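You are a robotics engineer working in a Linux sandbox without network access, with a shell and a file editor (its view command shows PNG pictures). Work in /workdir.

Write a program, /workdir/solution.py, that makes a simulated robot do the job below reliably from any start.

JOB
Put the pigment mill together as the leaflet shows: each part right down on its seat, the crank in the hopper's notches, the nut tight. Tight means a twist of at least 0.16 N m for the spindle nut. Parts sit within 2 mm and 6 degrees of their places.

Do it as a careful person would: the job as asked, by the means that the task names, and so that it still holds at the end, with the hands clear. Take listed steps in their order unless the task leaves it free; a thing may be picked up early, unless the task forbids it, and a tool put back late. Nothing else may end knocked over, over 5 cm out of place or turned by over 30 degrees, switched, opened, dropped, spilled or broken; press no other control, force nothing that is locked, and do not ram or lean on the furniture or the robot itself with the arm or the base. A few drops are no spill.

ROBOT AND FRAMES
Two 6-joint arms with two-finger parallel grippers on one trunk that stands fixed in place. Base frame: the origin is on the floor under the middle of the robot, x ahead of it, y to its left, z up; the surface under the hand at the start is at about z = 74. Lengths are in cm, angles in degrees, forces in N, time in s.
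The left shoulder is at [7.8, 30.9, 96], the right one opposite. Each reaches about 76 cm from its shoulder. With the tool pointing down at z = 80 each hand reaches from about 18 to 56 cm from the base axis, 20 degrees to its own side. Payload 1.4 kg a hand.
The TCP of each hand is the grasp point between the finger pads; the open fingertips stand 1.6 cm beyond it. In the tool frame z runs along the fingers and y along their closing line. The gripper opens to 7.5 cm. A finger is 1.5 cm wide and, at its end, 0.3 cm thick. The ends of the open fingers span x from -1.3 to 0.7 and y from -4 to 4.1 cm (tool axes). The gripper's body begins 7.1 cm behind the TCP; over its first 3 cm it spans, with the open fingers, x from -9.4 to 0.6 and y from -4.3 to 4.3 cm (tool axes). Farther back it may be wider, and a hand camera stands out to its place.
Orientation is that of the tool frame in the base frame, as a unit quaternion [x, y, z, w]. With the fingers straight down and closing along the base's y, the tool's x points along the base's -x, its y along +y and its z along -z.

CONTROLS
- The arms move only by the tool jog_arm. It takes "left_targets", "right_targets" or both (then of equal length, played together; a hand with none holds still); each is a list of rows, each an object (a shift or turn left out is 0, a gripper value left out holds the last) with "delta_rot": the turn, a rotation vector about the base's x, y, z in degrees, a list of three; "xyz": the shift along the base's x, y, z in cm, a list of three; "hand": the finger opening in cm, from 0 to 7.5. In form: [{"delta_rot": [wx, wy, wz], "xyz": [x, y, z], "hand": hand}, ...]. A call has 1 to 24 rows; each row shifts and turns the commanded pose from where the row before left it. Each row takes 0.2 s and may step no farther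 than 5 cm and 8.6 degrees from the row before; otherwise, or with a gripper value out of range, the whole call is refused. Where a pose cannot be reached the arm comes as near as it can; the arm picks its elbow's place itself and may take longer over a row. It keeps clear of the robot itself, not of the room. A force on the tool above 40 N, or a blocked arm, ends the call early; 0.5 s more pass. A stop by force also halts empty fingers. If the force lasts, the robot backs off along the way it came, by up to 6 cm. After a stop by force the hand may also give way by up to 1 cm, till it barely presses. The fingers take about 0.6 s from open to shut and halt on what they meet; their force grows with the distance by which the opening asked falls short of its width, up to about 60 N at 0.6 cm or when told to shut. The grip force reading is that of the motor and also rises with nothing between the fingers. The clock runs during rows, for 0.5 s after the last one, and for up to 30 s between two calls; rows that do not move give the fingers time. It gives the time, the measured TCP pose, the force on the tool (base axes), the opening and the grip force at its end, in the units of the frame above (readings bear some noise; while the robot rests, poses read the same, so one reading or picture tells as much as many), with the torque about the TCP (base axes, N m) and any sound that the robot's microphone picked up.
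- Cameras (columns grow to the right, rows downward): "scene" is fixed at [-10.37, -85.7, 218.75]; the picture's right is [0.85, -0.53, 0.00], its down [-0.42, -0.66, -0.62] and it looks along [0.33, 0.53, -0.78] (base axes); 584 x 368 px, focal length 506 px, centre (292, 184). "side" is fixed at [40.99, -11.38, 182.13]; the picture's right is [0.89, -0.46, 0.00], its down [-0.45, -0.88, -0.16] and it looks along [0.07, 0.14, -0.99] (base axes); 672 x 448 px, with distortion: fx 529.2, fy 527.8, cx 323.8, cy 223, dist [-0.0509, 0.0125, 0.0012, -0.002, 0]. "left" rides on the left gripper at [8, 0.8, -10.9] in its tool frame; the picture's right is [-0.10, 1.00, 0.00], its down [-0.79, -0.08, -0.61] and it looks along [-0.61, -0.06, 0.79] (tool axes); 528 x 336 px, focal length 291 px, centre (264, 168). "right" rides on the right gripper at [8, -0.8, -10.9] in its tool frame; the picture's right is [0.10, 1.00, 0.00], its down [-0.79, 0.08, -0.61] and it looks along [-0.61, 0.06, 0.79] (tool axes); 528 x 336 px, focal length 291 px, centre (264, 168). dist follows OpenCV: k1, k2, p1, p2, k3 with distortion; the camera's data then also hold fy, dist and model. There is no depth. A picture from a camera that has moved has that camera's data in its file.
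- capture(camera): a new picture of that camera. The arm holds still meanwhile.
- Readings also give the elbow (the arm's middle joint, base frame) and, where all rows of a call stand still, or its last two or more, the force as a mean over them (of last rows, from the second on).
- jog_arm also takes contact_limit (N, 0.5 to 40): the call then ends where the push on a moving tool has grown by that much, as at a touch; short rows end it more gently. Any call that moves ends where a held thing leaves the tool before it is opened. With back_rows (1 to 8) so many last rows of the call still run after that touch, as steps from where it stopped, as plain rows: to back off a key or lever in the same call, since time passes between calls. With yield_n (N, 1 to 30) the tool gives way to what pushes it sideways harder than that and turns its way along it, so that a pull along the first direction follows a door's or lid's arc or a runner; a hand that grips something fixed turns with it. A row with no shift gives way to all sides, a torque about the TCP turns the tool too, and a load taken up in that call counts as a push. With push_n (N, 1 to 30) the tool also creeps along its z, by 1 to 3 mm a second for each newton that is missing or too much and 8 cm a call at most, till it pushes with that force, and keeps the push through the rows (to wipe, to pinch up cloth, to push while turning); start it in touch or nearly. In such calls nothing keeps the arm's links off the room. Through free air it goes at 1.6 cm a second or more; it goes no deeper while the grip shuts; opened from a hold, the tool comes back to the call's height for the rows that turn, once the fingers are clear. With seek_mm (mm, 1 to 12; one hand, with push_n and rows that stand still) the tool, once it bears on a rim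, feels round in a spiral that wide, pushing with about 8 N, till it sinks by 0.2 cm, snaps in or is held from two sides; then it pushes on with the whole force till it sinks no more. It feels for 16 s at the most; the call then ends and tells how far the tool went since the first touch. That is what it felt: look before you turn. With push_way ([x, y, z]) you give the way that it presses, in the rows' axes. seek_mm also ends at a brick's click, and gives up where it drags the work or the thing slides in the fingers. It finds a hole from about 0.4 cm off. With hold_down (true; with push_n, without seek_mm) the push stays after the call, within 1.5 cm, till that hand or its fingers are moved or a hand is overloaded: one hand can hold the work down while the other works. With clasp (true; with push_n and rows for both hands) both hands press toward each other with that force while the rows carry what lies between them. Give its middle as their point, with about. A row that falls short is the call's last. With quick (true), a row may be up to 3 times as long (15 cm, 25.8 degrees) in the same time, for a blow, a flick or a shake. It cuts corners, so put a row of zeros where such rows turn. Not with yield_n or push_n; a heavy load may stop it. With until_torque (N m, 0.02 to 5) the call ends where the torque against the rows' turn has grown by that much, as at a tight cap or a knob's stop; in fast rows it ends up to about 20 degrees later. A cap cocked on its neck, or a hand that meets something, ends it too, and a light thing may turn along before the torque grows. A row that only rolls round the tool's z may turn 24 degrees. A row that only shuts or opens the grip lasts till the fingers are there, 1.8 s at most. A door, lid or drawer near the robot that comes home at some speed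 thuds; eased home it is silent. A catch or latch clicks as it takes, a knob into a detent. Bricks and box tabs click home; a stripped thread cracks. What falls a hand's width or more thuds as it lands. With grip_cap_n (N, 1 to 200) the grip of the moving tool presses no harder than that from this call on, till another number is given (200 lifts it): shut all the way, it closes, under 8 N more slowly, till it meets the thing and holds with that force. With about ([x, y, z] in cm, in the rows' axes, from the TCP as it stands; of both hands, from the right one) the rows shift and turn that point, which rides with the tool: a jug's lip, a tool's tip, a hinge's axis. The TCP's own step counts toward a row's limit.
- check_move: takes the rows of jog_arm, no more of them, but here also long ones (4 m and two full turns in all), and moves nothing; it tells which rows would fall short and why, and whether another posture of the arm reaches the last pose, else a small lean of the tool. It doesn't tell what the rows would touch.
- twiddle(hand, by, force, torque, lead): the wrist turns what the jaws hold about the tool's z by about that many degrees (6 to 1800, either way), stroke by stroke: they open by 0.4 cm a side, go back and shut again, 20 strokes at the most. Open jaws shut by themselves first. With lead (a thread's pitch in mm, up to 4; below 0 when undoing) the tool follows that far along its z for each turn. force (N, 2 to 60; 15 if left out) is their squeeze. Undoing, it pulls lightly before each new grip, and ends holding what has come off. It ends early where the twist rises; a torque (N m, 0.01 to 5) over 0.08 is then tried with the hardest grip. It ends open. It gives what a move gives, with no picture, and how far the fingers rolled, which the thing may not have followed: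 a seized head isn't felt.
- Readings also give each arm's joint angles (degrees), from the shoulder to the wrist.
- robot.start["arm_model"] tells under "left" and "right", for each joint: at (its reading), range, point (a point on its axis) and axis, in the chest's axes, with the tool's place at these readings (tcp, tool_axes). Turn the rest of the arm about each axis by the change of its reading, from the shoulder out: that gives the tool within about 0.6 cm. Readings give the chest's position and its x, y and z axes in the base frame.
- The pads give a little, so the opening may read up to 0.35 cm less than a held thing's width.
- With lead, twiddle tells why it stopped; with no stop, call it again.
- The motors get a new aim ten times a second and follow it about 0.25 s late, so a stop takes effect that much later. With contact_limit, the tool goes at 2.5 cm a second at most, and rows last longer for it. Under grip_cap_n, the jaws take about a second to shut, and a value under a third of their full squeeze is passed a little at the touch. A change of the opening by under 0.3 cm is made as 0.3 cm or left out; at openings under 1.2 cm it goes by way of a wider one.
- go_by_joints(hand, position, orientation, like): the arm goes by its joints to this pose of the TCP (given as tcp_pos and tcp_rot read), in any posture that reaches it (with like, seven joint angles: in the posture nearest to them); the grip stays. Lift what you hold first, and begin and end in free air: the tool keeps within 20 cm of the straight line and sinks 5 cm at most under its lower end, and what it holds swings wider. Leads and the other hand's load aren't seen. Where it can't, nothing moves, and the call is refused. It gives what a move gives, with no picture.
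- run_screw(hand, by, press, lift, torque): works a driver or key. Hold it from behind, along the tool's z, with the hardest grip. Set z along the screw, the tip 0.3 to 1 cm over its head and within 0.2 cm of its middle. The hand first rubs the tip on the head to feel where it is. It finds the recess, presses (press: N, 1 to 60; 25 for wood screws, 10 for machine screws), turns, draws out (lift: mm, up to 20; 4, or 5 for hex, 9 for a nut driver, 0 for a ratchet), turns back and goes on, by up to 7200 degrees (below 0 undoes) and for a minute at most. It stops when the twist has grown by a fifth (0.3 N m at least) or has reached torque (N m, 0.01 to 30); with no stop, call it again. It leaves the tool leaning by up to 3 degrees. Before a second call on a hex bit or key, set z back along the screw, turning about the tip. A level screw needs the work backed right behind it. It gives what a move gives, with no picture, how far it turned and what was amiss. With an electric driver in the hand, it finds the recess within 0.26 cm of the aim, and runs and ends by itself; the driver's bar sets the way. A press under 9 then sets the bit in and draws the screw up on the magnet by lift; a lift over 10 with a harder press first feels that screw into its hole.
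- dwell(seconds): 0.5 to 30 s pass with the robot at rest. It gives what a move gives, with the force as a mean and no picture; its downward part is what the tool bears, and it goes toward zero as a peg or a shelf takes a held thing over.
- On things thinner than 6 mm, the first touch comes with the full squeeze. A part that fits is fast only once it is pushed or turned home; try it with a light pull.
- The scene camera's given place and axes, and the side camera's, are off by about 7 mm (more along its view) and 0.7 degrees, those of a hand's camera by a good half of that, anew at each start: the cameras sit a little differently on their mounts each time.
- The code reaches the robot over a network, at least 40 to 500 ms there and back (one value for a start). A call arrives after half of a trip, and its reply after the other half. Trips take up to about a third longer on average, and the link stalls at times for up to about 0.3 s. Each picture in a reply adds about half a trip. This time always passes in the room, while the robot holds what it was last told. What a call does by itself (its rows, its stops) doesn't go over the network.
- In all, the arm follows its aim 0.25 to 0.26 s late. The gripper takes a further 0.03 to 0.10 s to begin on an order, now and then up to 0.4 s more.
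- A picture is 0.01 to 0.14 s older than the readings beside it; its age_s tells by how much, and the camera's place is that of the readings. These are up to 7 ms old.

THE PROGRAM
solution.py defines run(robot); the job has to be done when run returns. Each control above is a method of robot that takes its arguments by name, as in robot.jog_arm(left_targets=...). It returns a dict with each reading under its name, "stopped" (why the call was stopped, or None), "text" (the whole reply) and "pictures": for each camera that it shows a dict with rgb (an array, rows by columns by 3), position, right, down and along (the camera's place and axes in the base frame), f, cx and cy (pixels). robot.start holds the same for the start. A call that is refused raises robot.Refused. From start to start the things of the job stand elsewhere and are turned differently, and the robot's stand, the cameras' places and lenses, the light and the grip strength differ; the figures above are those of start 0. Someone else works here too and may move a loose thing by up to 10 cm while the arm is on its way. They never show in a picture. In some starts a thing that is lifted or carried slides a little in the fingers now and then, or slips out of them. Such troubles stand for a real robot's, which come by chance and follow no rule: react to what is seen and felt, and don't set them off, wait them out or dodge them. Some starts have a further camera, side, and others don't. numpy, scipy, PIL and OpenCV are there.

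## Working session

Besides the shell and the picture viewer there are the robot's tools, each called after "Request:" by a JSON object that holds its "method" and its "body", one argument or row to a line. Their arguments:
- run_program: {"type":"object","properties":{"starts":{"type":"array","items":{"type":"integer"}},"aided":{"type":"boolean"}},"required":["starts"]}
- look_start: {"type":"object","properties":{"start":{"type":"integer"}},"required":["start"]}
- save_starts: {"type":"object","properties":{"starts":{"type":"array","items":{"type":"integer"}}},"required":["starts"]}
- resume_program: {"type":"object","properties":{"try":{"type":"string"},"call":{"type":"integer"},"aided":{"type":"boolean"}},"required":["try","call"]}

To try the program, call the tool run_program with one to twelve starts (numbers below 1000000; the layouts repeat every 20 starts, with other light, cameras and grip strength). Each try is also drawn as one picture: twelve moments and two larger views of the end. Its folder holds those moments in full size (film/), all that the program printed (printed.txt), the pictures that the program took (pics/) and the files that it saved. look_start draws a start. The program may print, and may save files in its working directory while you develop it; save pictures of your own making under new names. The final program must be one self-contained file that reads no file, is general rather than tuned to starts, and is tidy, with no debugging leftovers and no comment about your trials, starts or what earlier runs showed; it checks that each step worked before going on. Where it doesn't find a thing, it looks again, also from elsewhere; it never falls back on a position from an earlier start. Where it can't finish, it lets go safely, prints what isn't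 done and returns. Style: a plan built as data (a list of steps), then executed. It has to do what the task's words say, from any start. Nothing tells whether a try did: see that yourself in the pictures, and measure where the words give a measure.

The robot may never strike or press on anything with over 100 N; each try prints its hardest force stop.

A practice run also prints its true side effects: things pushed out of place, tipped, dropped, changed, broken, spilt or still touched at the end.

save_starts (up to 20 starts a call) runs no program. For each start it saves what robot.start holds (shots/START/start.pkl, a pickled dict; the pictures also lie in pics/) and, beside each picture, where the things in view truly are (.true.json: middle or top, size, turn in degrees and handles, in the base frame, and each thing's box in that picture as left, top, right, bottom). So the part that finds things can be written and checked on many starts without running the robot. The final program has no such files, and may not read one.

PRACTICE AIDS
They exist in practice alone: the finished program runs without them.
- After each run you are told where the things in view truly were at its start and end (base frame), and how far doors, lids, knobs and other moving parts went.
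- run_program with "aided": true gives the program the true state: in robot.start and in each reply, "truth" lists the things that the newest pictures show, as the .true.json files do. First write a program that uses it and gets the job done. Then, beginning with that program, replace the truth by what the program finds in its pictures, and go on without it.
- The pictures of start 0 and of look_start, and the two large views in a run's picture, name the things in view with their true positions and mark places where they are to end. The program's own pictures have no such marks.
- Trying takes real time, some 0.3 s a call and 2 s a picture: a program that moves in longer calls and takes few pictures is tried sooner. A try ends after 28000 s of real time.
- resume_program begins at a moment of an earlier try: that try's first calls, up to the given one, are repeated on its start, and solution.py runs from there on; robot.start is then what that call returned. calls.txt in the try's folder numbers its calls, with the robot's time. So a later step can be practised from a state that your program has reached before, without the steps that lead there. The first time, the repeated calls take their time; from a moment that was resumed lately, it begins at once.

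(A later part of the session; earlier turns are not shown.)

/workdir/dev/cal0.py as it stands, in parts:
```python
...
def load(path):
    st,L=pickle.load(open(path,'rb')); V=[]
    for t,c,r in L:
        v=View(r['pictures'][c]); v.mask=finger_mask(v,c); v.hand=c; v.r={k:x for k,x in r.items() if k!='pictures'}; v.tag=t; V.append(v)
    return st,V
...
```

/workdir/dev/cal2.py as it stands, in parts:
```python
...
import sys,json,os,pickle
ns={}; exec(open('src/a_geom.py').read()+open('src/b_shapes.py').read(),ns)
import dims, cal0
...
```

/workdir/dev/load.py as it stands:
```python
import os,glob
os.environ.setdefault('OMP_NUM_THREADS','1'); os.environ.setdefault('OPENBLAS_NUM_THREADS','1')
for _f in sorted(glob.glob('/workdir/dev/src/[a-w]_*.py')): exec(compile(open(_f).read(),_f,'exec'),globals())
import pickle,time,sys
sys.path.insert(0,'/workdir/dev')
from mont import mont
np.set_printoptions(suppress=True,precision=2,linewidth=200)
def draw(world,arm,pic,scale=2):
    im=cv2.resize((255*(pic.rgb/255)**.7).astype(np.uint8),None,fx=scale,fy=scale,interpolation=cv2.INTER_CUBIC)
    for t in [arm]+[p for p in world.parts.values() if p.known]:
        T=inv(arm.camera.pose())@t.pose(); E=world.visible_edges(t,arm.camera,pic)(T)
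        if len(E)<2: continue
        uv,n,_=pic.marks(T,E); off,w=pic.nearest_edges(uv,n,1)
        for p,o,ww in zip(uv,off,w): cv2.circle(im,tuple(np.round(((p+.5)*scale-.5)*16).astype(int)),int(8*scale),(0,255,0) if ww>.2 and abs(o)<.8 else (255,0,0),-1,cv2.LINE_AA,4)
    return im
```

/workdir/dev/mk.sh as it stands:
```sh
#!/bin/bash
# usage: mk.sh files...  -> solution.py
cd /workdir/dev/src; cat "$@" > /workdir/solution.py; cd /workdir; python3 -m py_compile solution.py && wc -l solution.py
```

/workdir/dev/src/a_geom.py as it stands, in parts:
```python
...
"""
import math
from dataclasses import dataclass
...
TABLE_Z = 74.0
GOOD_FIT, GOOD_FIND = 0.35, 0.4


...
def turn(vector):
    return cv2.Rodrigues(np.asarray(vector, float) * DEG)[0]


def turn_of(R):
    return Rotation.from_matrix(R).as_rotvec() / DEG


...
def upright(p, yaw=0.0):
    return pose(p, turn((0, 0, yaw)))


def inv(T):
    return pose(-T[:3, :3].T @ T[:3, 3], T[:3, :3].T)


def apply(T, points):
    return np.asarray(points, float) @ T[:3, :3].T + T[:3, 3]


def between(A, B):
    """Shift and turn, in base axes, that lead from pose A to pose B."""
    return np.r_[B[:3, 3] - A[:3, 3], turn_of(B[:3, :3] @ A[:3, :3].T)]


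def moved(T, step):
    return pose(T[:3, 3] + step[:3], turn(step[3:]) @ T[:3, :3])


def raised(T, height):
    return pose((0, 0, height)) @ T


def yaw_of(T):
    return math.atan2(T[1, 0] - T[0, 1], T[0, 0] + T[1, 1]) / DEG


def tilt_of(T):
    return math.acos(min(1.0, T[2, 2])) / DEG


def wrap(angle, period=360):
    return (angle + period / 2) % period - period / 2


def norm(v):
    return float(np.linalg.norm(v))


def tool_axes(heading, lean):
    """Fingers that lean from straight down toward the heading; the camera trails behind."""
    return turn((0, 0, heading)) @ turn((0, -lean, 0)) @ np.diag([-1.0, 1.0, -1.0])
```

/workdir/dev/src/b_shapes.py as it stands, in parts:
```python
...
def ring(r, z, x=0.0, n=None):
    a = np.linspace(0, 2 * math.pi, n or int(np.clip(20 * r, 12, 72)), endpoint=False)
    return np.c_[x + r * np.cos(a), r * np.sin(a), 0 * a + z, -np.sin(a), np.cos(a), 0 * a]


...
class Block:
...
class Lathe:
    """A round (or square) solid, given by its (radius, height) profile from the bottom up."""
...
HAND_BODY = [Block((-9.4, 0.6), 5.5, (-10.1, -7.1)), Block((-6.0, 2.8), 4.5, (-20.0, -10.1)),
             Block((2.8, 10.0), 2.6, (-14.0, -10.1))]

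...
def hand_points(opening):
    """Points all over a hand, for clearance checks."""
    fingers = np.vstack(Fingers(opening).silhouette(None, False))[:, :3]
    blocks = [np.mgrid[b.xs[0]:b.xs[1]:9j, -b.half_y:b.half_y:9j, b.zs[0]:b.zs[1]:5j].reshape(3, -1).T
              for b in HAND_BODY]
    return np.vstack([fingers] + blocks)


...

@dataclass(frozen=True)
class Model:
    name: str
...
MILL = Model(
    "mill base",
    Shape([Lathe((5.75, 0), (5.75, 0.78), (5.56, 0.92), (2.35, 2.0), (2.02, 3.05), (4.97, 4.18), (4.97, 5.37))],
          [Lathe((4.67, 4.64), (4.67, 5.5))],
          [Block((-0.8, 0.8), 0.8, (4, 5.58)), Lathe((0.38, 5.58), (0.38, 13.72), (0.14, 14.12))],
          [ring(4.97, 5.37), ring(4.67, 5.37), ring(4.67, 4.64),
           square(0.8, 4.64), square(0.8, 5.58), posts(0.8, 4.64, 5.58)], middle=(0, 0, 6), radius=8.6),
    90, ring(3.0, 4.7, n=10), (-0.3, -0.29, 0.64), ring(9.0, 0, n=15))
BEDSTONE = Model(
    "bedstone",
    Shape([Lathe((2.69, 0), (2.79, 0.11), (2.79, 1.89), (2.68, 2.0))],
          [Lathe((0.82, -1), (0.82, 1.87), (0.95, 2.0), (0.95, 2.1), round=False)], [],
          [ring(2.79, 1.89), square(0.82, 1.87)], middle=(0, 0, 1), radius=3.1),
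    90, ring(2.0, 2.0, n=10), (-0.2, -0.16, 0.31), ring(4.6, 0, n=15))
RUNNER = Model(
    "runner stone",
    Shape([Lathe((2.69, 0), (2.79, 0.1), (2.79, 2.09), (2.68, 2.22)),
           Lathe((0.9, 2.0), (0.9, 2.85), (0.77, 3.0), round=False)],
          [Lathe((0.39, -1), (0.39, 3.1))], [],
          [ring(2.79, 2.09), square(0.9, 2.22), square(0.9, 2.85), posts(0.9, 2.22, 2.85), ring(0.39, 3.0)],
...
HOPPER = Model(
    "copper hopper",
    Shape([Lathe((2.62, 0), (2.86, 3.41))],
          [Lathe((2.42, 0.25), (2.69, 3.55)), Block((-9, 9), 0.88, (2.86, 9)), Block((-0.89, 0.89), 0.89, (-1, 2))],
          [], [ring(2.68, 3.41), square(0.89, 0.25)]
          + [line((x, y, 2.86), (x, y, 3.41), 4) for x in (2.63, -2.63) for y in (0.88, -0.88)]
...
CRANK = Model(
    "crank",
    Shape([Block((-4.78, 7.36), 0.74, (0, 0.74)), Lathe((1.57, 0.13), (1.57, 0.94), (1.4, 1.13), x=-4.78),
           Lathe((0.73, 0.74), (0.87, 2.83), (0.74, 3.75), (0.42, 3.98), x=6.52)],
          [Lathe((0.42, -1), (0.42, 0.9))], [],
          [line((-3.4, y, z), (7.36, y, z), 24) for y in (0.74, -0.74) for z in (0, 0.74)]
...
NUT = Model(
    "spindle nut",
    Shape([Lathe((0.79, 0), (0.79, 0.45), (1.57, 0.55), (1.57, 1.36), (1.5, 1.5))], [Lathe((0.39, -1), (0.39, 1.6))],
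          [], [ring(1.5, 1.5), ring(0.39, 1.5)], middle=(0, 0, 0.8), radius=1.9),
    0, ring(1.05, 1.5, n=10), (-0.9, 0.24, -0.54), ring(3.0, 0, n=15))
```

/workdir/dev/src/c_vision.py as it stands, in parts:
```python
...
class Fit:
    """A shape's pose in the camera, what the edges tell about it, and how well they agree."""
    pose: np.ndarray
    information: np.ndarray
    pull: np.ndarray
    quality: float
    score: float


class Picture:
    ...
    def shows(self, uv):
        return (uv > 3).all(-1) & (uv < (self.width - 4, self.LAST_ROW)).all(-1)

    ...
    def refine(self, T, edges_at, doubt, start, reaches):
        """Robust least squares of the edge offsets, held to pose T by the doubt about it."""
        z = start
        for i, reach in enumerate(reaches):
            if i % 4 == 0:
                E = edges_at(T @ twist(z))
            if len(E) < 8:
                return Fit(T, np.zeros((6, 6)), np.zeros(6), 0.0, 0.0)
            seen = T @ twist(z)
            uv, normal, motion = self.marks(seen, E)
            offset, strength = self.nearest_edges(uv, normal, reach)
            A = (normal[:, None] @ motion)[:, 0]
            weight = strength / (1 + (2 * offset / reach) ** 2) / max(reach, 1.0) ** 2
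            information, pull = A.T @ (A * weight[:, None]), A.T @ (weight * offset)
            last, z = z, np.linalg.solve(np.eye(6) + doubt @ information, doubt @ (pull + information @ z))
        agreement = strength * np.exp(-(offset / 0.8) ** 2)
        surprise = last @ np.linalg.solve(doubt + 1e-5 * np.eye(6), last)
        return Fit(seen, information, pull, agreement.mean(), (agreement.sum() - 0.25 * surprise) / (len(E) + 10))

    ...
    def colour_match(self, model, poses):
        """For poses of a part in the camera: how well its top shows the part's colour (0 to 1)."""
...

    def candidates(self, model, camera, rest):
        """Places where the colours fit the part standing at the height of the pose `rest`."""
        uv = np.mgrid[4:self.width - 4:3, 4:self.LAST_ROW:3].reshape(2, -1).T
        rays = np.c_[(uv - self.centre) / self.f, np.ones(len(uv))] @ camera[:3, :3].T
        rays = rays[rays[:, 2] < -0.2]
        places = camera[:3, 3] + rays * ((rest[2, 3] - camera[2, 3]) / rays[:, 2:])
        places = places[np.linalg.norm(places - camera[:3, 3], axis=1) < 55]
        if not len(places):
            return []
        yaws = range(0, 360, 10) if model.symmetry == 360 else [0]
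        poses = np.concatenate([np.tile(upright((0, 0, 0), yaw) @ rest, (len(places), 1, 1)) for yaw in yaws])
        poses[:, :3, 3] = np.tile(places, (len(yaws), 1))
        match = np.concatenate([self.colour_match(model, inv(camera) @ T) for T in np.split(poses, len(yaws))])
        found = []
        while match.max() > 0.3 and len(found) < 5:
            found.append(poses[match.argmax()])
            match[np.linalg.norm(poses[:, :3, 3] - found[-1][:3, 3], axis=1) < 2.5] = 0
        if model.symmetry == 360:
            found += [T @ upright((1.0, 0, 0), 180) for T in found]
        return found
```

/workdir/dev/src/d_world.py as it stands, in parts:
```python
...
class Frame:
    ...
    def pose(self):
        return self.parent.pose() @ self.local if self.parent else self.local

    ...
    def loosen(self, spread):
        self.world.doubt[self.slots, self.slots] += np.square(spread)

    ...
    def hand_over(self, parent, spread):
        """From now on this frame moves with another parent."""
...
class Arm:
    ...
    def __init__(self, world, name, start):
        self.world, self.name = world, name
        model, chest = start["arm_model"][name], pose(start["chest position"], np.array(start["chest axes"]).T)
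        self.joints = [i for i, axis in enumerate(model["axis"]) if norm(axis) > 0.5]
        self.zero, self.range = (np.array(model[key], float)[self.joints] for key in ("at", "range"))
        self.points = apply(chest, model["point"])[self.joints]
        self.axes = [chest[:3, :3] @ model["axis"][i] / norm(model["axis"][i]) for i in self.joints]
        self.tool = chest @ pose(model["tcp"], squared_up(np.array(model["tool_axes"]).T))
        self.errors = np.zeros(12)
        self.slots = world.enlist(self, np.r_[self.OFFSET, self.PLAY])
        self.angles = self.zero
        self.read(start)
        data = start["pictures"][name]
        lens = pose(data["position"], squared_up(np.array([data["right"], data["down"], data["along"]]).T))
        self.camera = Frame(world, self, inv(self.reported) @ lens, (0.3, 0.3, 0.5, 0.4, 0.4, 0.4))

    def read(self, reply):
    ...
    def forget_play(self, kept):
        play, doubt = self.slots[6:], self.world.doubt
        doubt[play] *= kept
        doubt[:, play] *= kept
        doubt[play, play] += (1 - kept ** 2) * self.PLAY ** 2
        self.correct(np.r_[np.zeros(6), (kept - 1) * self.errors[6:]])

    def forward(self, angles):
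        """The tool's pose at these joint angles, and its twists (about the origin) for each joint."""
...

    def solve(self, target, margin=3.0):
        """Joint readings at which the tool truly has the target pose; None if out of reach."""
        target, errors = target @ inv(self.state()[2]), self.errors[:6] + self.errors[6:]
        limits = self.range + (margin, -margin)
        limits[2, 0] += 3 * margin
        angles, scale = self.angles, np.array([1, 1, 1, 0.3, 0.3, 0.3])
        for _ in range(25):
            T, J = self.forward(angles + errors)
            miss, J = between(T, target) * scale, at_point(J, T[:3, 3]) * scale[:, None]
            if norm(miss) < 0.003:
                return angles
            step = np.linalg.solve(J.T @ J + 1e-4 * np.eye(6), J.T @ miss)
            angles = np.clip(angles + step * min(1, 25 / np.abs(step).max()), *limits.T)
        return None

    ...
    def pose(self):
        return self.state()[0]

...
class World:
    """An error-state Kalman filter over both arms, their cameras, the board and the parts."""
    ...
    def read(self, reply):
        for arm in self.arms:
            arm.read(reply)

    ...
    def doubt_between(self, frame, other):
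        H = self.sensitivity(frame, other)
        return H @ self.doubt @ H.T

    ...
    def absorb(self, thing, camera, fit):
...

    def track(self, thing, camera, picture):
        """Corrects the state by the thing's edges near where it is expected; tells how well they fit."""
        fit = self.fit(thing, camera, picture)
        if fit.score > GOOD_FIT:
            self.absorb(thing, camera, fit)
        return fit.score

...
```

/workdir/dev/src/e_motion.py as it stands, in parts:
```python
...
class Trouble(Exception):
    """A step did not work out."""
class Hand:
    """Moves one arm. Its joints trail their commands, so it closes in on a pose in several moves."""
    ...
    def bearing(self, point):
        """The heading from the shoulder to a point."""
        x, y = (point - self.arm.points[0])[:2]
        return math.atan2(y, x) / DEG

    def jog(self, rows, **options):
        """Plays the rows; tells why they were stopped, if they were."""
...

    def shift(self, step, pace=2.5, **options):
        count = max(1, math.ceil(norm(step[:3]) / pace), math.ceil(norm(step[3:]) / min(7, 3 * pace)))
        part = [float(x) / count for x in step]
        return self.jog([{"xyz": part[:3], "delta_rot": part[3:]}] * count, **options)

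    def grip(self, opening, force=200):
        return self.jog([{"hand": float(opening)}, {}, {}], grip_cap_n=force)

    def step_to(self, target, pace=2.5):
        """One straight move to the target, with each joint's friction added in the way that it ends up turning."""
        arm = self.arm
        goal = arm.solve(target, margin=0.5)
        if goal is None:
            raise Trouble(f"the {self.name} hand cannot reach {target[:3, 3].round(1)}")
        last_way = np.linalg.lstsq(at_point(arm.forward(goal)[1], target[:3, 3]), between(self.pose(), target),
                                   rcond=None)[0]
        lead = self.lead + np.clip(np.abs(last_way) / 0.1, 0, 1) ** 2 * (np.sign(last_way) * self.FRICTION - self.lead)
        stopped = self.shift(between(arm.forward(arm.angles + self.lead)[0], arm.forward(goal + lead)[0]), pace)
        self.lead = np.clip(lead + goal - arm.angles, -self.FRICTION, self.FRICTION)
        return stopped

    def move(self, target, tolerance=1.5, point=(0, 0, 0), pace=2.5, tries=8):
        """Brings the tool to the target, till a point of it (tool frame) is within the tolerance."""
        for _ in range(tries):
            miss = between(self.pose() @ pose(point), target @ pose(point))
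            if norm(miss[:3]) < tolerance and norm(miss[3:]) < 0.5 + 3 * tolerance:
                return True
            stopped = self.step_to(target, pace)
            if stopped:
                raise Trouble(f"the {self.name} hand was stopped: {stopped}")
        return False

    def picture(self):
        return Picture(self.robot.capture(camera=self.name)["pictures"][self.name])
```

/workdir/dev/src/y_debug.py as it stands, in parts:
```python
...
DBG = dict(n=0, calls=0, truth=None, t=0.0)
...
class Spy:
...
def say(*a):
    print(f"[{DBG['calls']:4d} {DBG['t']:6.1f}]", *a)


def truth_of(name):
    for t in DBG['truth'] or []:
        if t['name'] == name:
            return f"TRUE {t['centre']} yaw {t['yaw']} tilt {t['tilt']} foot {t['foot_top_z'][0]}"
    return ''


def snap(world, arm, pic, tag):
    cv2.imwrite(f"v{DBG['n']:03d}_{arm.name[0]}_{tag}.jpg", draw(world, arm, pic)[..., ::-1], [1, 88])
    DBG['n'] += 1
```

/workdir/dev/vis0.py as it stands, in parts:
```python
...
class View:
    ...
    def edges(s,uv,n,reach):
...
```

View /workdir/z.png

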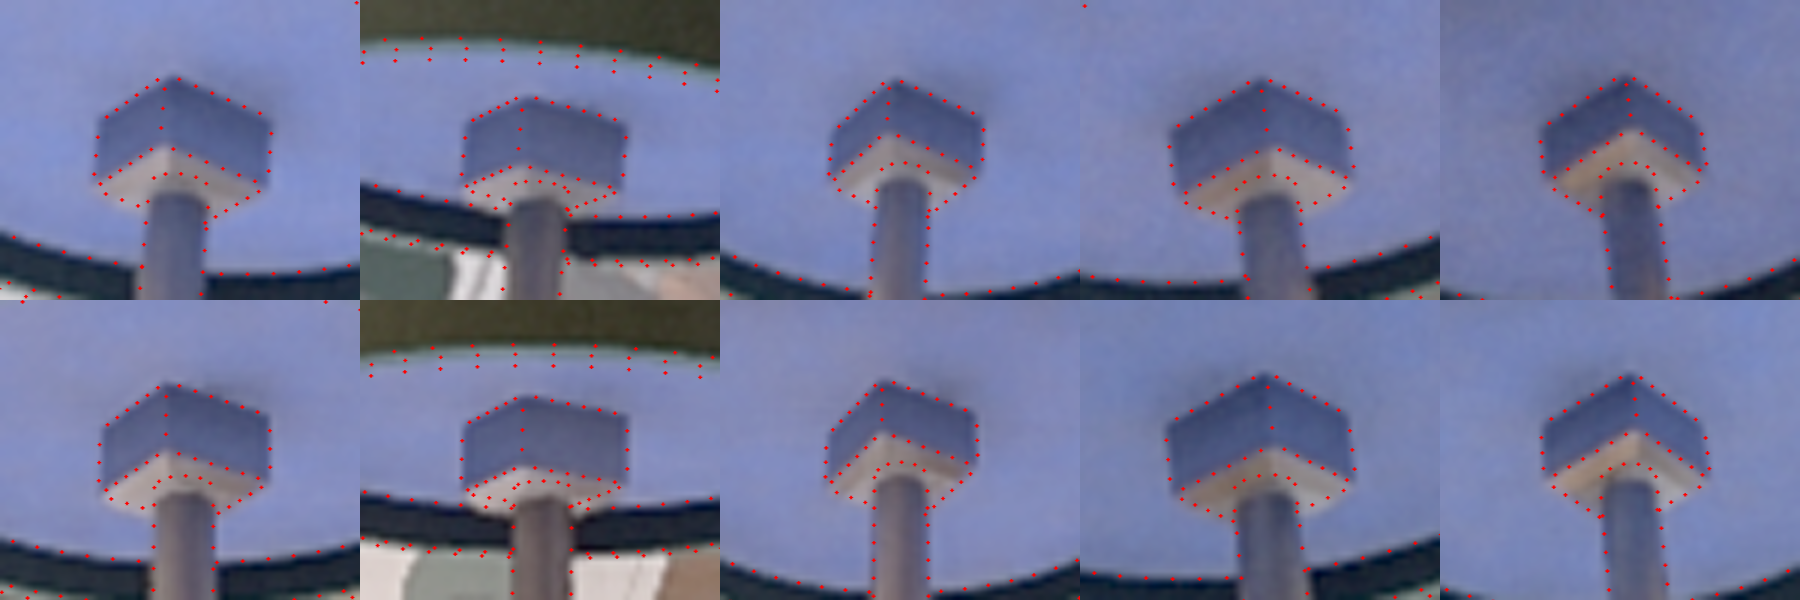

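```bash
cd /workdir/dev; python3 - <<'EOF'
s=open('src/b_shapes.py').read()
s=s.replace('''[Block((-0.8, 0.8), 0.8, (4, 5.58)), Lathe((0.38, 5.58), (0.38, 13.72), (0.14, 14.12))],''','''[Lathe((0.8, 4), (0.8, 5.58), (0.6, 5.8), round=False), Lathe((0.38, 5.8), (0.38, 13.72), (0.14, 14.12))],''')
s=s.replace("ring(3.0, 4.7, n=10)","ring(3.5, 4.7, n=10)")
s=s.replace("Block((2.8, 10.0), 2.6, (-14.0, -10.1))]","Block((2.8, 10.0), 2.2, (-13.5, -10.1))]")
open('src/b_shapes.py','w').write(s)

s=open('src/c_vision.py').read()
s=s.replace('''    pose: np.ndarray
    information: np.ndarray
    pull: np.ndarray
    quality: float
    score: float
''','''    pose: np.ndarray
    information: np.ndarray = None
    pull: np.ndarray = None
    score: float = 0.0
    samples: int = 0
''')
s=s.replace("Fit(T, np.zeros((6, 6)), np.zeros(6), 0.0, 0.0)","Fit(T)")
s=s.replace("/ max(reach, 1.0) ** 2","/ (0.6 * reach) ** 2")
s=s.replace("agreement.mean(), (agreement.sum() - 0.25 * surprise) / (len(E) + 10))","(agreement.sum() - 0.25 * surprise) / (len(E) + 10), len(E))")
s=s.replace('''    def candidates(self, model, camera, rest):
        """Places where the colours fit the part standing at the height of the pose `rest`."""''','''    def candidates(self, model, camera, rest):
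        """Poses at the height of the pose `rest` where the colours fit the part."""''')
open('src/c_vision.py','w').write(s)

s=open('src/d_world.py').read()
s=s[:s.index("    def track(self, thing")]+'''    def track(self, thing, camera, picture, slack=None):
        """Corrects the state by the thing's edges. With slack, it may have shifted and turned that much.

        Returns True if it is there, False if it is not, None if the picture cannot tell.
        """
        fit = self.fit(thing, camera, picture)
        if slack is not None and fit.samples >= ENOUGH_EDGE:
            shifted = self.fit(thing, camera, picture, slack)
            if shifted.score > max(fit.score + 0.06, GOOD_FIND):
                thing.loosen(slack)
                fit = shifted
        thing.score = fit.score
        if fit.score > GOOD_FIT:
            self.absorb(thing, camera, fit)
            return True
        return False if fit.samples >= ENOUGH_EDGE else None

    def search(self, part, camera, picture):
        """Looks for a part anywhere on or beside the board. If it is not in the picture, nothing changes."""
        model, before = part.model, (part.parent, part.local, self.doubt.copy())
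        on_rests = model is CRANK
        rest = self.board.pose() @ upright((0, 0, 0.5 * on_rests), yaw_of(part.pose()))
        flat = (1.0, 1.0, 0.5, 1.5, 1.5, 8) if on_rests else (0.6, 0.6, 0.02, 0.15, 0.15, 8)

        def attempt(T, spread):
            part.put(self.board, T, spread)
            fit = self.fit(part, camera, picture)
            return fit.score * picture.colour_match(model, fit.pose[None])[0] ** 0.2, T, spread, fit

        def best_of(tries):
            return max(tries, key=lambda result: result[0], default=(0,))

        def settled(spread):
            best = best_of(attempt(T, spread) for T in candidates)
            if best[0] > 0.2 and model.symmetry:
                yaws = range(-model.symmetry // 2, model.symmetry // 2, 15) if model.symmetry < 360 else [0]
                best = best_of(attempt(best[1] @ upright((0, 0, 0), yaw), spread) for yaw in yaws)
                yaw = yaw_of(inv(best[1]) @ camera.pose() @ best[3].pose)
                best = attempt(best[1] @ upright((0, 0, 0), yaw), spread)
            return best

        candidates = picture.candidates(model, camera.pose(), rest)
        best = settled(flat)
        if best[0] < GOOD_FIND and part.parent is not None and before[0] is not None:
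            best = settled((1.0, 1.0, 0.8, 10, 10, 8))
        part.score = best[0]
        if best[0] < GOOD_FIND:
            part.parent, part.local, self.doubt = before
            return False
        part.put(self.board, best[1], best[2])
        self.absorb(part, camera, best[3])
        part.known = True
        return True

'''
s=s.replace("if best[0] < GOOD_FIND and part.parent is not None and before[0] is not None:","if best[0] < GOOD_FIND and before[0] is not None:")
open('src/d_world.py','w').write(s)
s=open('src/a_geom.py').read()
s=s.replace("GOOD_FIT, GOOD_FIND = 0.35, 0.4\n","GOOD_FIT, GOOD_FIND = 0.35, 0.45        # share of an outline that has to lie on edges\nENOUGH_EDGE = 30                        # samples of an outline in sight\n")
s=s.replace('''def wrap(''','''def leaning(T):
    """The rotation of a pose without its yaw."""
    return T[:3, :3] @ turn((0, 0, -yaw_of(T)))


def wrap(''')
open('src/a_geom.py','w').write(s)

s=open('src/e_motion.py').read()
a=s.index("    def shift("); b=s.index("    def move(")
s=s[:a]+'''    def grip(self, opening, force=200):
        stopped = self.jog([{"hand": float(opening)}, {}, {}], grip_cap_n=force)
        if stopped and opening == 0:
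            raise Trouble(f"the {self.name} hand was stopped while closing: {stopped}")

    def glide(self, path, **options):
        """Moves through true tool poses, a row for each, adding each joint's friction the way that it turns."""
        arm, rows = self.arm, []
        angles, lead = arm.angles, self.lead
        command = arm.forward(angles + lead)[0]
        for target in path:
            goal = arm.solve(target, margin=0.5, start=angles)
            if goal is None:
                raise Trouble(f"the {self.name} hand cannot reach {target[:3, 3].round(1)}")
            way = goal - angles
            lead = lead + np.clip(np.abs(way) / 0.12, 0, 1) ** 2 * (np.sign(way) * self.FRICTION - lead)
            before, command, angles = command, arm.forward(goal + lead)[0], goal
            step = between(before, command)
            rows.append({"xyz": step[:3].tolist(), "delta_rot": step[3:].tolist()})
        stopped = self.jog(rows, **options)
        self.lead = np.zeros(6) if stopped else np.clip(lead + angles - arm.angles, -self.FRICTION, self.FRICTION)
        return stopped

    def step_to(self, target, pace=2.5):
        start = self.pose()
        step = between(start, target)
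        count = max(1, math.ceil(norm(step[:3]) / pace), math.ceil(norm(step[3:]) / min(6, 3 * pace)))
        stopped = self.glide([moved(start, step * (k + 1) / count) for k in range(count)])
        if stopped:
            raise Trouble(f"the {self.name} hand was stopped: {stopped}")

    def move(self, target, tolerance=1.5, point=(0, 0, 0), pace=2.5, tries=8):
        """Brings the tool to the target, till a point of it (tool frame) is within the tolerance."""
        for _ in range(tries):
            miss = between(self.pose() @ pose(point), target @ pose(point))
            if norm(miss[:3] * (1, 1, 0.5)) < tolerance and norm(miss[3:]) < 0.5 + 3 * tolerance:
                return
            self.step_to(target, pace)

    def travel(self, target, height, tolerance=1.5):
        """Goes to the target by way of a safe height."""
        if norm((target - self.pose())[:2, 3]) > 3:
            for T in (self.pose(), target):
                over = raised(T, max(0.0, height - T[2, 3]))
                for _ in range(8):
                    if self.reaches(over):
                        break
                    over = pose(turn((0, 0, self.bearing(over[:3, 3]))) @ (-1.5, 0, 0)) @ over
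                self.move(over)
        self.move(target, tolerance)

    def reaches(self, *targets):
        return all(self.arm.solve(T) is not None for T in targets)

    def picture(self):
        return Picture(self.robot.capture(camera=self.name)["pictures"][self.name])

'''
open('src/e_motion.py','w').write(s)
s=open('src/d_world.py').read()
s=s.replace("def solve(self, target, margin=3.0):","def solve(self, target, margin=4.0, start=None):")
s=s.replace("angles, scale = self.angles, np.array","angles, scale = self.angles if start is None else start, np.array")
s=s.replace("limits[2, 0] += 3 * margin","limits[2, 0] += 3 * margin          # the elbow is never stretched out")
open('src/d_world.py','w').write(s)
EOF
cat > src/f_job.py <<'EOF'

# ---------------------------------------------------------------- the job

@dataclass(frozen=True)
class Fitting:
    """How a part is gripped and where it goes."""
    model: Model
    on: Model                      # the part that it sits on
    seat: float                    # height of the seat above that part's underside
    key: float                     # how far above the seat its key begins to engage
    handle: tuple                  # where the fingertips go
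    width: float
    squeeze: float


TIP = np.array([0.45, 0, 1.5])     # the lowest corner of the leaning fingers (tool frame)
SPINDLE_TIP = 14.12
SLID = np.array([0.4, 0.4, 0.4, 7, 7, 7])


class Job:
    def __init__(self, robot):
        self.world = World(robot.start)
        self.hands = [Hand(robot, self.world, arm) for arm in self.world.arms]
        self.mill = self.part(MILL)
        for arm in self.world.arms:
            self.world.track(arm, arm.camera, Picture(robot.start["pictures"][arm.name]))

    def part(self, model):
        return self.world.parts[model.name]

    def other(self, hand):
        return self.hands[hand is self.hands[0]]

    def safe_height(self):
        return self.world.board.pose()[2, 3] + 19

    def on_mill(self, part):
        """The part's pose relative to the mill base."""
        return inv(self.mill.pose()) @ part.pose()

    # ------------------------------------------------------------ looking

    def look(self, hand, watched=None, wanted=(), tag=""):
        """Takes a picture and updates all that it shows. Tells whether the watched part is where it was thought."""
        world, camera, picture = self.world, hand.arm.camera, hand.picture()
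        seen = {}
        for part in sorted(world.parts.values(), key=lambda part: part is watched):
            if part.known:
                seen[part] = world.track(part, camera, picture, SLID if part is watched else None)
        for part in world.parts.values():
            strayed = seen.get(part) is False and part.parent is world.board and part is not self.mill
            if strayed or (part in wanted and not part.known):
                world.search(part, camera, picture)
                seen.setdefault(part, None)
        debug_look(self, hand, picture, seen, tag)
        return seen.get(watched)

    def lookouts(self, near=None):
        """Poses to search from, with their hands: first around a point, then all over the table."""
        height = self.world.board.pose()[2, 3] + 25
        if near is not None:
            hand = min(self.hands, key=lambda hand: norm(hand.arm.points[0] - near))
            for back, swing in ((9, 0), (12, 25), (12, -25)):
                heading = hand.bearing(near) + swing
                place = np.r_[near[:2], height] - turn((0, 0, heading)) @ (back, 0, 0)
                yield hand, pose(place, tool_axes(heading, 14))
        for x, y, heading in ((43, 14, -20), (44, 29, 0), (33, 22, -10), (48, 22, 10), (38, 44, 15), (36, 12, -35)):
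            for hand in self.hands:
                yield hand, pose((x, hand.side * y, height), tool_axes(hand.side * heading, 12))

    def find(self, parts, near=None):
        """Looks from one place after another till the parts are known."""
        for hand, lookout in self.lookouts(near):
            if all(part.known for part in parts):
                return
            if hand.reaches(lookout):
                self.make_room(hand, lookout)
                hand.travel(lookout, self.safe_height())
                self.look(hand, wanted=parts, tag="find")
        missing = [part.name for part in parts if not part.known]
        if missing:
            raise Trouble("cannot find the " + " and the ".join(missing))

    def make_room(self, hand, target):
        other = self.other(hand)
        if norm((other.pose() - target)[:2, 3]) < 20:
            self.park(other)

    def park(self, hand):
        height = self.safe_height()
        hand.travel(pose((36, hand.side * 30, height + 4), tool_axes(0, 15)), height)

    def watch(self, hand):
        """Puts a hand beside the mill, its camera on the spindle."""
        axis = self.mill.pose()[:3, 3]
        for swing, lean in ((28, 40), (20, 40), (28, 48), (10, 45)):
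            heading = hand.bearing(axis) - hand.side * swing
            post = pose(axis + turn((0, 0, heading)) @ (-13, 0, 17.5), tool_axes(heading, lean))
            if hand.reaches(post):
                if norm(between(hand.pose(), post)) > 5:
                    hand.travel(post, self.safe_height())
                    self.look(hand, tag="watch")
                return
        raise Trouble(f"the {hand.name} hand cannot get a view of the mill")

    # ------------------------------------------------------------ picking up

    def grasp_pose(self, fitting, heading, lean, T=None):
        T = self.part(fitting.model).pose() if T is None else T
        axes = leaning(T) @ tool_axes(heading, lean)
        return pose(apply(T, fitting.handle) - axes @ TIP, axes)

    def seat_height(self, fitting):
        return self.on_mill(self.part(fitting.on))[2, 3] + fitting.seat

    def final_yaws(self, fitting):
        """The yaws (base frame) at which the part may sit. The crank is to lie as it does in the kit."""
        yaw = yaw_of(self.part(fitting.on).pose())
        if fitting.model is NUT:
            return yaw_of(self.part(NUT).pose()) + np.arange(-90, 91, 10)
        if fitting.model is HOPPER:
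            yaw += 90 * round(wrap(self.crank_yaw - yaw) / 90)
        return yaw + np.arange(0, 360, 180 if fitting.model in (HOPPER, CRANK) else 90)

    def is_clear(self, tool, opening, but):
        points = apply(tool, hand_points(opening))
        return not any(part.shape.holds(apply(inv(part.pose()), points), 0.6).any()
                       for part in self.world.parts.values() if part.known and part is not but)

    def plan_grasp(self, fitting):
        """The hand, its heading and lean, such that it can both take the part and put it on the mill."""
        part, axis = self.part(fitting.model), self.mill.pose()[:3, 3]
        place, yaw, options = part.pose()[:3, 3], yaw_of(part.pose()), []
        for hand, lean, swing, final in itertools.product(self.hands, (40, 46, 52), range(-80, 81, 8),
                                                          self.final_yaws(fitting)):
            heading = hand.bearing(place) + swing
            off = wrap(heading + final - yaw - hand.bearing(axis))
            cost = swing ** 2 + 3 * off ** 2 + 150 * (lean - 40) + 3000 * (hand.side * (place - axis)[1] < 0)
            if fitting.model is CRANK:
                cost += 2 * wrap(heading - yaw + 90, 180) ** 2
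            if abs(off) < 50:
                options.append((cost, hand, heading, lean, final))
        for _, hand, heading, lean, final in sorted(options, key=lambda option: option[0]):
            grasp = self.grasp_pose(fitting, heading, lean)
            put = [self.grasp_pose(fitting, heading + final - yaw, lean, upright(axis + (0, 0, z), final))
                   for z in (self.seat_height(fitting), SPINDLE_TIP + 2)]
            if (all(self.is_clear(raised(grasp, z), fitting.width + 2, part) for z in (0, 2, 4, 7))
                    and hand.reaches(*put, grasp, raised(grasp, put[1][2, 3] - grasp[2, 3]))):
                return hand, heading, lean, final - yaw
        raise Trouble(f"no way to grip the {part.name}")

    def approach(self, fitting):
        """Brings open fingers around the part, looking on the way. Starts anew if the part has been moved."""
        part = self.part(fitting.model)
        for _ in range(5):
            if not part.known:
                self.find([part], part.pose()[:3, 3])
            hand, heading, lean, turning = self.plan_grasp(fitting)
            planned = part.pose()
            self.watch(self.other(hand))
            hand.grip(min(Hand.OPEN, fitting.width + 2.5))
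            for height, tolerance in ((6.5, 0.8), (2.0, 0.25), (0, 0.12)):
                target = raised(self.grasp_pose(fitting, heading, lean), height + 1.5 * (height > 0 and fitting.model in (CRANK, HOPPER)))
                hand.travel(target, self.safe_height(), tolerance)
                seen = self.look(hand, part, tag="approach")
                change = between(planned, part.pose())
                if not seen or norm(change[:3]) > 1.5 or norm(change[3:]) > 15:
                    part.known = seen or norm(change[:3]) > 1.5
                    hand.move(raised(hand.pose(), 7 - height))
                    break
            else:
                hand.move(self.grasp_pose(fitting, heading, lean), 0.12, TIP, pace=1)
                return hand, turning
        raise Trouble(f"the {part.name} does not stay where it is seen")

    def take(self, hand, fitting):
        part = self.part(fitting.model)
        hand.grip(0, fitting.squeeze)
        part.hand_over(hand.arm, (0.15, 0.15, 0.1, 2, 2, 2))
        self.check_grip(hand, fitting)

    def holds(self, hand, fitting):
        return abs(hand.arm.opening - fitting.width) < 0.55

    def check_grip(self, hand, fitting):
        if not self.holds(hand, fitting):
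            raise Trouble(f"the {fitting.model.name} is not in the {hand.name} hand")

    # ------------------------------------------------------------ putting on the spindle

    def observe(self, hand, fitting, tag=""):
        """Both cameras look at the held part."""
        part = self.part(fitting.model)
        self.check_grip(hand, fitting)
        part.loosen((0.03, 0.03, 0.03, 0.5, 0.5, 0.3))
        seen = [self.look(h, part, tag=tag) for h in (hand, self.other(hand))]
        debug_rel(self, part, hand)
        if not any(seen):
            raise Trouble(f"lost sight of the {part.name}")

    def bring(self, hand, part, height, yaw, tolerance, tries=10):
        """Brings the held part upright onto the spindle's axis, at a height and yaw relative to the mill."""
        hand.move(self.mill.pose() @ upright((0, 0, height), yaw) @ inv(part.local), tolerance, part.local[:3, 3],
                  tries=tries)

    def sink(self, hand, part, height, stride, push=0.5):
        """Lowers the held part to a height, or till the hand is `push` behind its command. Returns how far it is."""
        behind = 0.0
        while behind < push and self.on_mill(part)[2, 3] - behind > height + 0.1:
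            before = self.on_mill(part)[2, 3]
            drop = min(stride if behind < 0.3 else 0.25, before - behind - height)
            hand.step_to(raised(hand.pose(), -drop), pace=0.5)
            behind = max(0.0, behind + drop - (before - self.on_mill(part)[2, 3]) - 0.04)
            say("    sink", round(self.on_mill(part)[2, 3], 2), "behind", round(behind, 2), self.on_mill(part)[:2, 3], hand.arm.force)
        return behind

    def thread_on(self, hand, fitting, yaw):
        """Gets the part's hole over the spindle's tip."""
        part = self.part(fitting.model)
        self.bring(hand, part, SPINDLE_TIP + 1.8, yaw, 0.5)
        self.observe(hand, fitting, "over")
        for _ in range(6):
            for _ in range(3):
                self.bring(hand, part, SPINDLE_TIP + 0.4, yaw, 0.07)
                self.observe(hand, fitting, "aim")
                if norm(self.on_mill(part)[:2, 3]) < (0.12 if fitting.width < 4 or fitting.model is RUNNER else 0.3):
                    break
            for height in (0.05, -0.3):
                self.bring(hand, part, SPINDLE_TIP + height, yaw, 0.0, tries=1)
            behind = self.sink(hand, part, SPINDLE_TIP - 1.0, 0.35)
            self.observe(hand, fitting, "in")
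            T = self.on_mill(part)
            if T[2, 3] < SPINDLE_TIP - 0.35 and norm(T[:2, 3]) < 0.7:
                return behind
            hand.step_to(raised(hand.pose(), behind + 0.8), pace=0.5)
        raise Trouble(f"the {part.name} does not go onto the spindle")

    def settle(self, hand, fitting, yaw):
        """Lowers the part along the spindle and onto its seat."""
        part = self.part(fitting.model)
        for offset in (0, 0, 3, -3, 6, -6, 0, 10, -10):
            ready = self.seat_height(fitting) + fitting.key + 0.35
            behind = self.sink(hand, part, ready, 1.5, push=0.8)
            if behind < 0.8:
                self.observe(hand, fitting, "ready")
                if fitting.key:
                    self.bring(hand, part, ready - 0.1, yaw + offset, 0.08, tries=4)
                behind = self.sink(hand, part, self.seat_height(fitting) - 1.0, 0.35)
            hand.arm.forget_play(0.6)
            self.observe(hand, fitting, "seat")
            gap = self.on_mill(part)[2, 3] - self.seat_height(fitting)
            hand.step_to(raised(hand.pose(), behind - 0.1), pace=0.5)
            if gap < 0.2:
                return
            self.bring(hand, part, self.on_mill(part)[2, 3] + 0.5, yaw + offset, 0.08, tries=2)
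        raise Trouble(f"the {part.name} does not go down to its seat")

    def let_go(self, hand, fitting, parent):
        """Opens the fingers and draws them back."""
        self.part(fitting.model).hand_over(parent, (0.05, 0.05, 0.15, 1, 1, 1.5))
        hand.grip(min(Hand.OPEN, fitting.width + 1.4))
        hand.move(hand.pose() @ pose((0, 0, -5.5)), pace=1.2)
        hand.grip(Hand.OPEN)

    def is_seated(self, fitting):
        T = self.on_mill(self.part(fitting.model))
        return abs(T[2, 3] - self.seat_height(fitting)) < 0.2 and norm(T[:2, 3]) < 0.25 and tilt_of(T) < 3

    def carry(self, fitting):
        """Takes the part and gets it onto the spindle. Returns the hand and the part's yaw on the mill."""
        part = self.part(fitting.model)
        hand, turning = self.approach(fitting)
        wanted = yaw_of(part.pose()) + turning
        self.take(hand, fitting)
        hand.move(raised(hand.pose(), 3), pace=1)
        self.look(hand, part, tag="lifted")
        hand.move(raised(hand.pose(), SPINDLE_TIP + 1.8 - self.on_mill(part)[2, 3]), 1.0, pace=1.8)
        self.check_grip(hand, fitting)
        yaw = min(self.final_yaws(fitting), key=lambda yaw: abs(wrap(yaw - wanted))) - yaw_of(self.mill.pose())
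        self.thread_on(hand, fitting, yaw)
        return hand, yaw

    def recover(self, fitting):
        """After trouble with a part: frees the hands, and forgets where the part is if it has got away."""
        part = self.part(fitting.model)
        for hand in self.hands:
            if part.parent is hand.arm:
                hand.jog([{}] * 4)
                if self.holds(hand, fitting):
                    raise Trouble("put back not written")
                place = part.pose()[:3, 3]
                part.put(self.world.board, upright(np.r_[place[:2], self.world.board.pose()[2, 3]], yaw_of(part.pose())), SLID)
                part.known = False
                hand.grip(Hand.OPEN)

    # ------------------------------------------------------------ the steps of the plan

    def survey(self):
        self.find(list(self.world.parts.values()))
        self.crank_yaw = yaw_of(self.part(CRANK).pose())

    def stack(self, fitting):
        part = self.part(fitting.model)
        for _ in range(5):
            try:
                hand, yaw = self.carry(fitting)
                self.settle(hand, fitting, yaw)
                self.let_go(hand, fitting, self.mill)
                for h in (hand, self.other(hand)):
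                    self.look(h, part, tag="done")
                debug_rel(self, part, hand)
                if self.is_seated(fitting):
                    return
                raise SystemExit("not seated")
            except Trouble as trouble:
                print(f"{part.name}: {trouble}")
                self.recover(fitting)
        raise Trouble(f"the {part.name} is not on its seat")


FITTINGS = [
    Fitting(BEDSTONE, MILL, 4.62, 1.2, (0, 0, 0.4), 5.5, 60),
    Fitting(RUNNER, BEDSTONE, 2.0, 0, (0, 0, 0.4), 5.5, 60),
    Fitting(HOPPER, RUNNER, 2.21, 0.8, (0, 0, 1.0), 5.5, 30),
    Fitting(CRANK, HOPPER, 2.85, 0.6, (6.52, 0, 1.3), 1.6, 60),
    Fitting(NUT, CRANK, 0.74, 0, (0, 0, 0.35), 3.05, 40)]
EOF
sed -i 's/^import math$/import itertools\nimport math/' src/a_geom.py
sed -i 's/@dataclass(frozen=True)\nclass Model/X/' src/b_shapes.py; python3 - <<'EOF'
s=open('/workdir/dev/src/b_shapes.py').read()
s=s.replace("@dataclass(frozen=True)\nclass Model","@dataclass(frozen=True, eq=False)\nclass Model")
open('/workdir/dev/src/b_shapes.py','w').write(s)
EOF
cat >> src/y_debug.py <<'EOF'


def debug_look(job, hand, picture, seen, tag):
    say(DBG['n'], hand.name, tag, ' '.join(f"{p.name[:4]} {getattr(p, 'score', 0):.2f}{'' if s else '!' if s is False else '?'}" for p, s in seen.items() if getattr(p, 'score', 0) or s is False))
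    snap(job.world, hand.arm, picture, tag)


def debug_rel(job, part, hand):
    T = job.on_mill(part)
    say(f"   {part.name} rel {T[:3, 3]} yaw {yaw_of(part.pose()):.1f} (mill {yaw_of(job.mill.pose()):.1f}) tilt {turn_of(leaning(T))[:2]} sd {np.sqrt(np.diag(job.world.doubt_between(part, job.mill)))[[0, 1, 2, 5]]}",
        truth_of(part.name), 'F', hand.arm.force, 'w', hand.arm.opening)


def save_state(job, name):
    robots = [h.robot for h in job.hands]
    for h in job.hands:
        h.robot = None
    import copy
    w = job.world
    st = dict(doubt=w.doubt, board=w.board.local, crank_yaw=job.crank_yaw, calls=DBG['calls'], lead=[h.lead for h in job.hands],
              arms=[(a.errors, a.camera.local, a.angles) for a in w.arms],
              parts={n: (p.local, p.known, w.members.index(p.parent) if p.parent else None) for n, p in w.parts.items()}, start={k: v for k, v in robots[0].start.items()})
    pickle.dump(st, open(f'state_{name}.pkl', 'wb'))
    for h, r in zip(job.hands, robots):
        h.robot = r
    say('SAVED', name)


def load_state(robot, path):
    st = pickle.load(open(path, 'rb'))
    robot.start = st['start']
    job = Job(robot)
    w = job.world
    w.board.local, job.crank_yaw = st['board'], st['crank_yaw']
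    for a, h, (e, c, q), lead in zip(w.arms, job.hands, st['arms'], st['lead']):
        a.errors, a.camera.local, a.angles, a.cache, h.lead = e, c, q, None, lead
    for n, (T, known, parent) in st['parts'].items():
        p = w.parts[n]
        p.local, p.known, p.parent = T, known, None if parent is None else w.members[parent]
    w.doubt = st['doubt']
    DBG['calls'] = st['calls']
    job.hands[0].jog([{}])
    return job
EOF
cat > src/z_exp.py <<'EOF'

def run(robot):
    job = Job(Spy(robot))
    job.survey()
    for f in FITTINGS[:4]:
        job.stack(f)
        save_state(job, f.model.name[:4])
    hand, yaw = job.carry(FITTINGS[4])
    save_state(job, 'nut')
EOF
./mk.sh a_geom.py b_shapes.py c_vision.py d_world.py e_motion.py f_job.py y_debug.py z_exp.py; cat > t4.py <<'EOF'
from load import *
# offline: search in recorded views, planner
st,L=pickle.load(open('../runs/006_start2/log.pkl','rb'))
class Rb: start=st
job=Job(Rb); W=job.world
for k,(tag,cam,r) in enumerate(L):
    if k not in (0,1,2,21,22,33,34,36): continue
    t0=time.time()
    a=[a for a in W.arms if a.name==cam][0]; a.read(r); pic=Picture(r['pictures'][cam]); out=[]
    for p in W.parts.values():
        s=W.track(p,a.camera,pic) if p.known else False
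        out.append(f'{p.name[:4]} {s} {getattr(p,"score",0):.2f}')
        if s is False: out.append(f'S{W.search(p,a.camera,pic):d} {p.score:.2f}')
    print(k,tag,f'{time.time()-t0:.1f}',' '.join(out))
for p in W.parts.values(): print(p.name,p.pose()[:3,3],round(yaw_of(p.pose()),1),round(tilt_of(p.pose()),2))
job.crank_yaw=-90
for f in FITTINGS:
    t0=time.time(); job.seat_height=lambda f:{BEDSTONE:4.6,RUNNER:6.6,HOPPER:8.8,CRANK:11.7,NUT:12.4}[f.model]
    h,hd,ln,tu=job.plan_grasp(f); print(f.model.name,h.name,round(hd),ln,round(wrap(tu)),round(time.time()-t0,2))
EOF
python3 t4.py
```

```text
1269 solution.py
0 o1 5.5 mill False 0.00 S0 0.00 beds False 0.00 S0 0.20 runn False 0.00 S1 0.63 copp False 0.00 S0 0.00 cran False 0.00 S1 0.68 spin False 0.00 S1 0.55
1 o2 1.9 mill False 0.00 S1 0.58 beds False 0.20 S1 0.84 runn True 0.68 copp False 0.00 S0 0.00 cran True 0.78 spin True 0.77
2 m1 1.1 mill True 0.81 beds True 0.85 runn None 0.00 copp False 0.00 S1 0.55 cran None 0.00 spin None 0.00
21 o1 0.3 mill True 0.64 beds True 0.84 runn True 0.81 copp True 0.62 cran True 0.71 spin None 0.00
22 o2 0.2 mill True 0.69 beds True 0.78 runn True 0.82 copp True 0.69 cran True 0.49 spin True 0.72
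33 b2 0.9 mill True 0.74 beds False 0.04 S1 0.76 runn None 0.00 copp True 0.66 cran None 0.00 spin None 0.00
34 b3 0.2 mill True 0.74 beds True 0.76 runn True 0.78 copp True 0.63 cran True 0.43 spin True 0.55
36 h1 0.2 mill True 0.64 beds True 0.84 runn None 0.00 copp True 0.69 cran None 0.00 spin None 0.00
mill base [53.49 -1.32 75.2 ] 3.8 0.1
bedstone [58.77 12.59 75.2 ] 28.0 0.04
runner stone [ 51.43 -17.86  75.19] 34.7 0.08
copper hopper [51.27 26.12 75.21] -28.8 0.11
crank [ 59.43 -27.69  76.02] -88.8 0.53
spindle nut [ 51.04 -28.35  75.22] -0.1 0.02
bedstone left -10 40 -24 0.01
runner stone right 31 40 -7 0.01
copper hopper left -5 40 -26 0.01
crank right -14 40 60 0.01
spindle nut right 2 40 30 0.02
```

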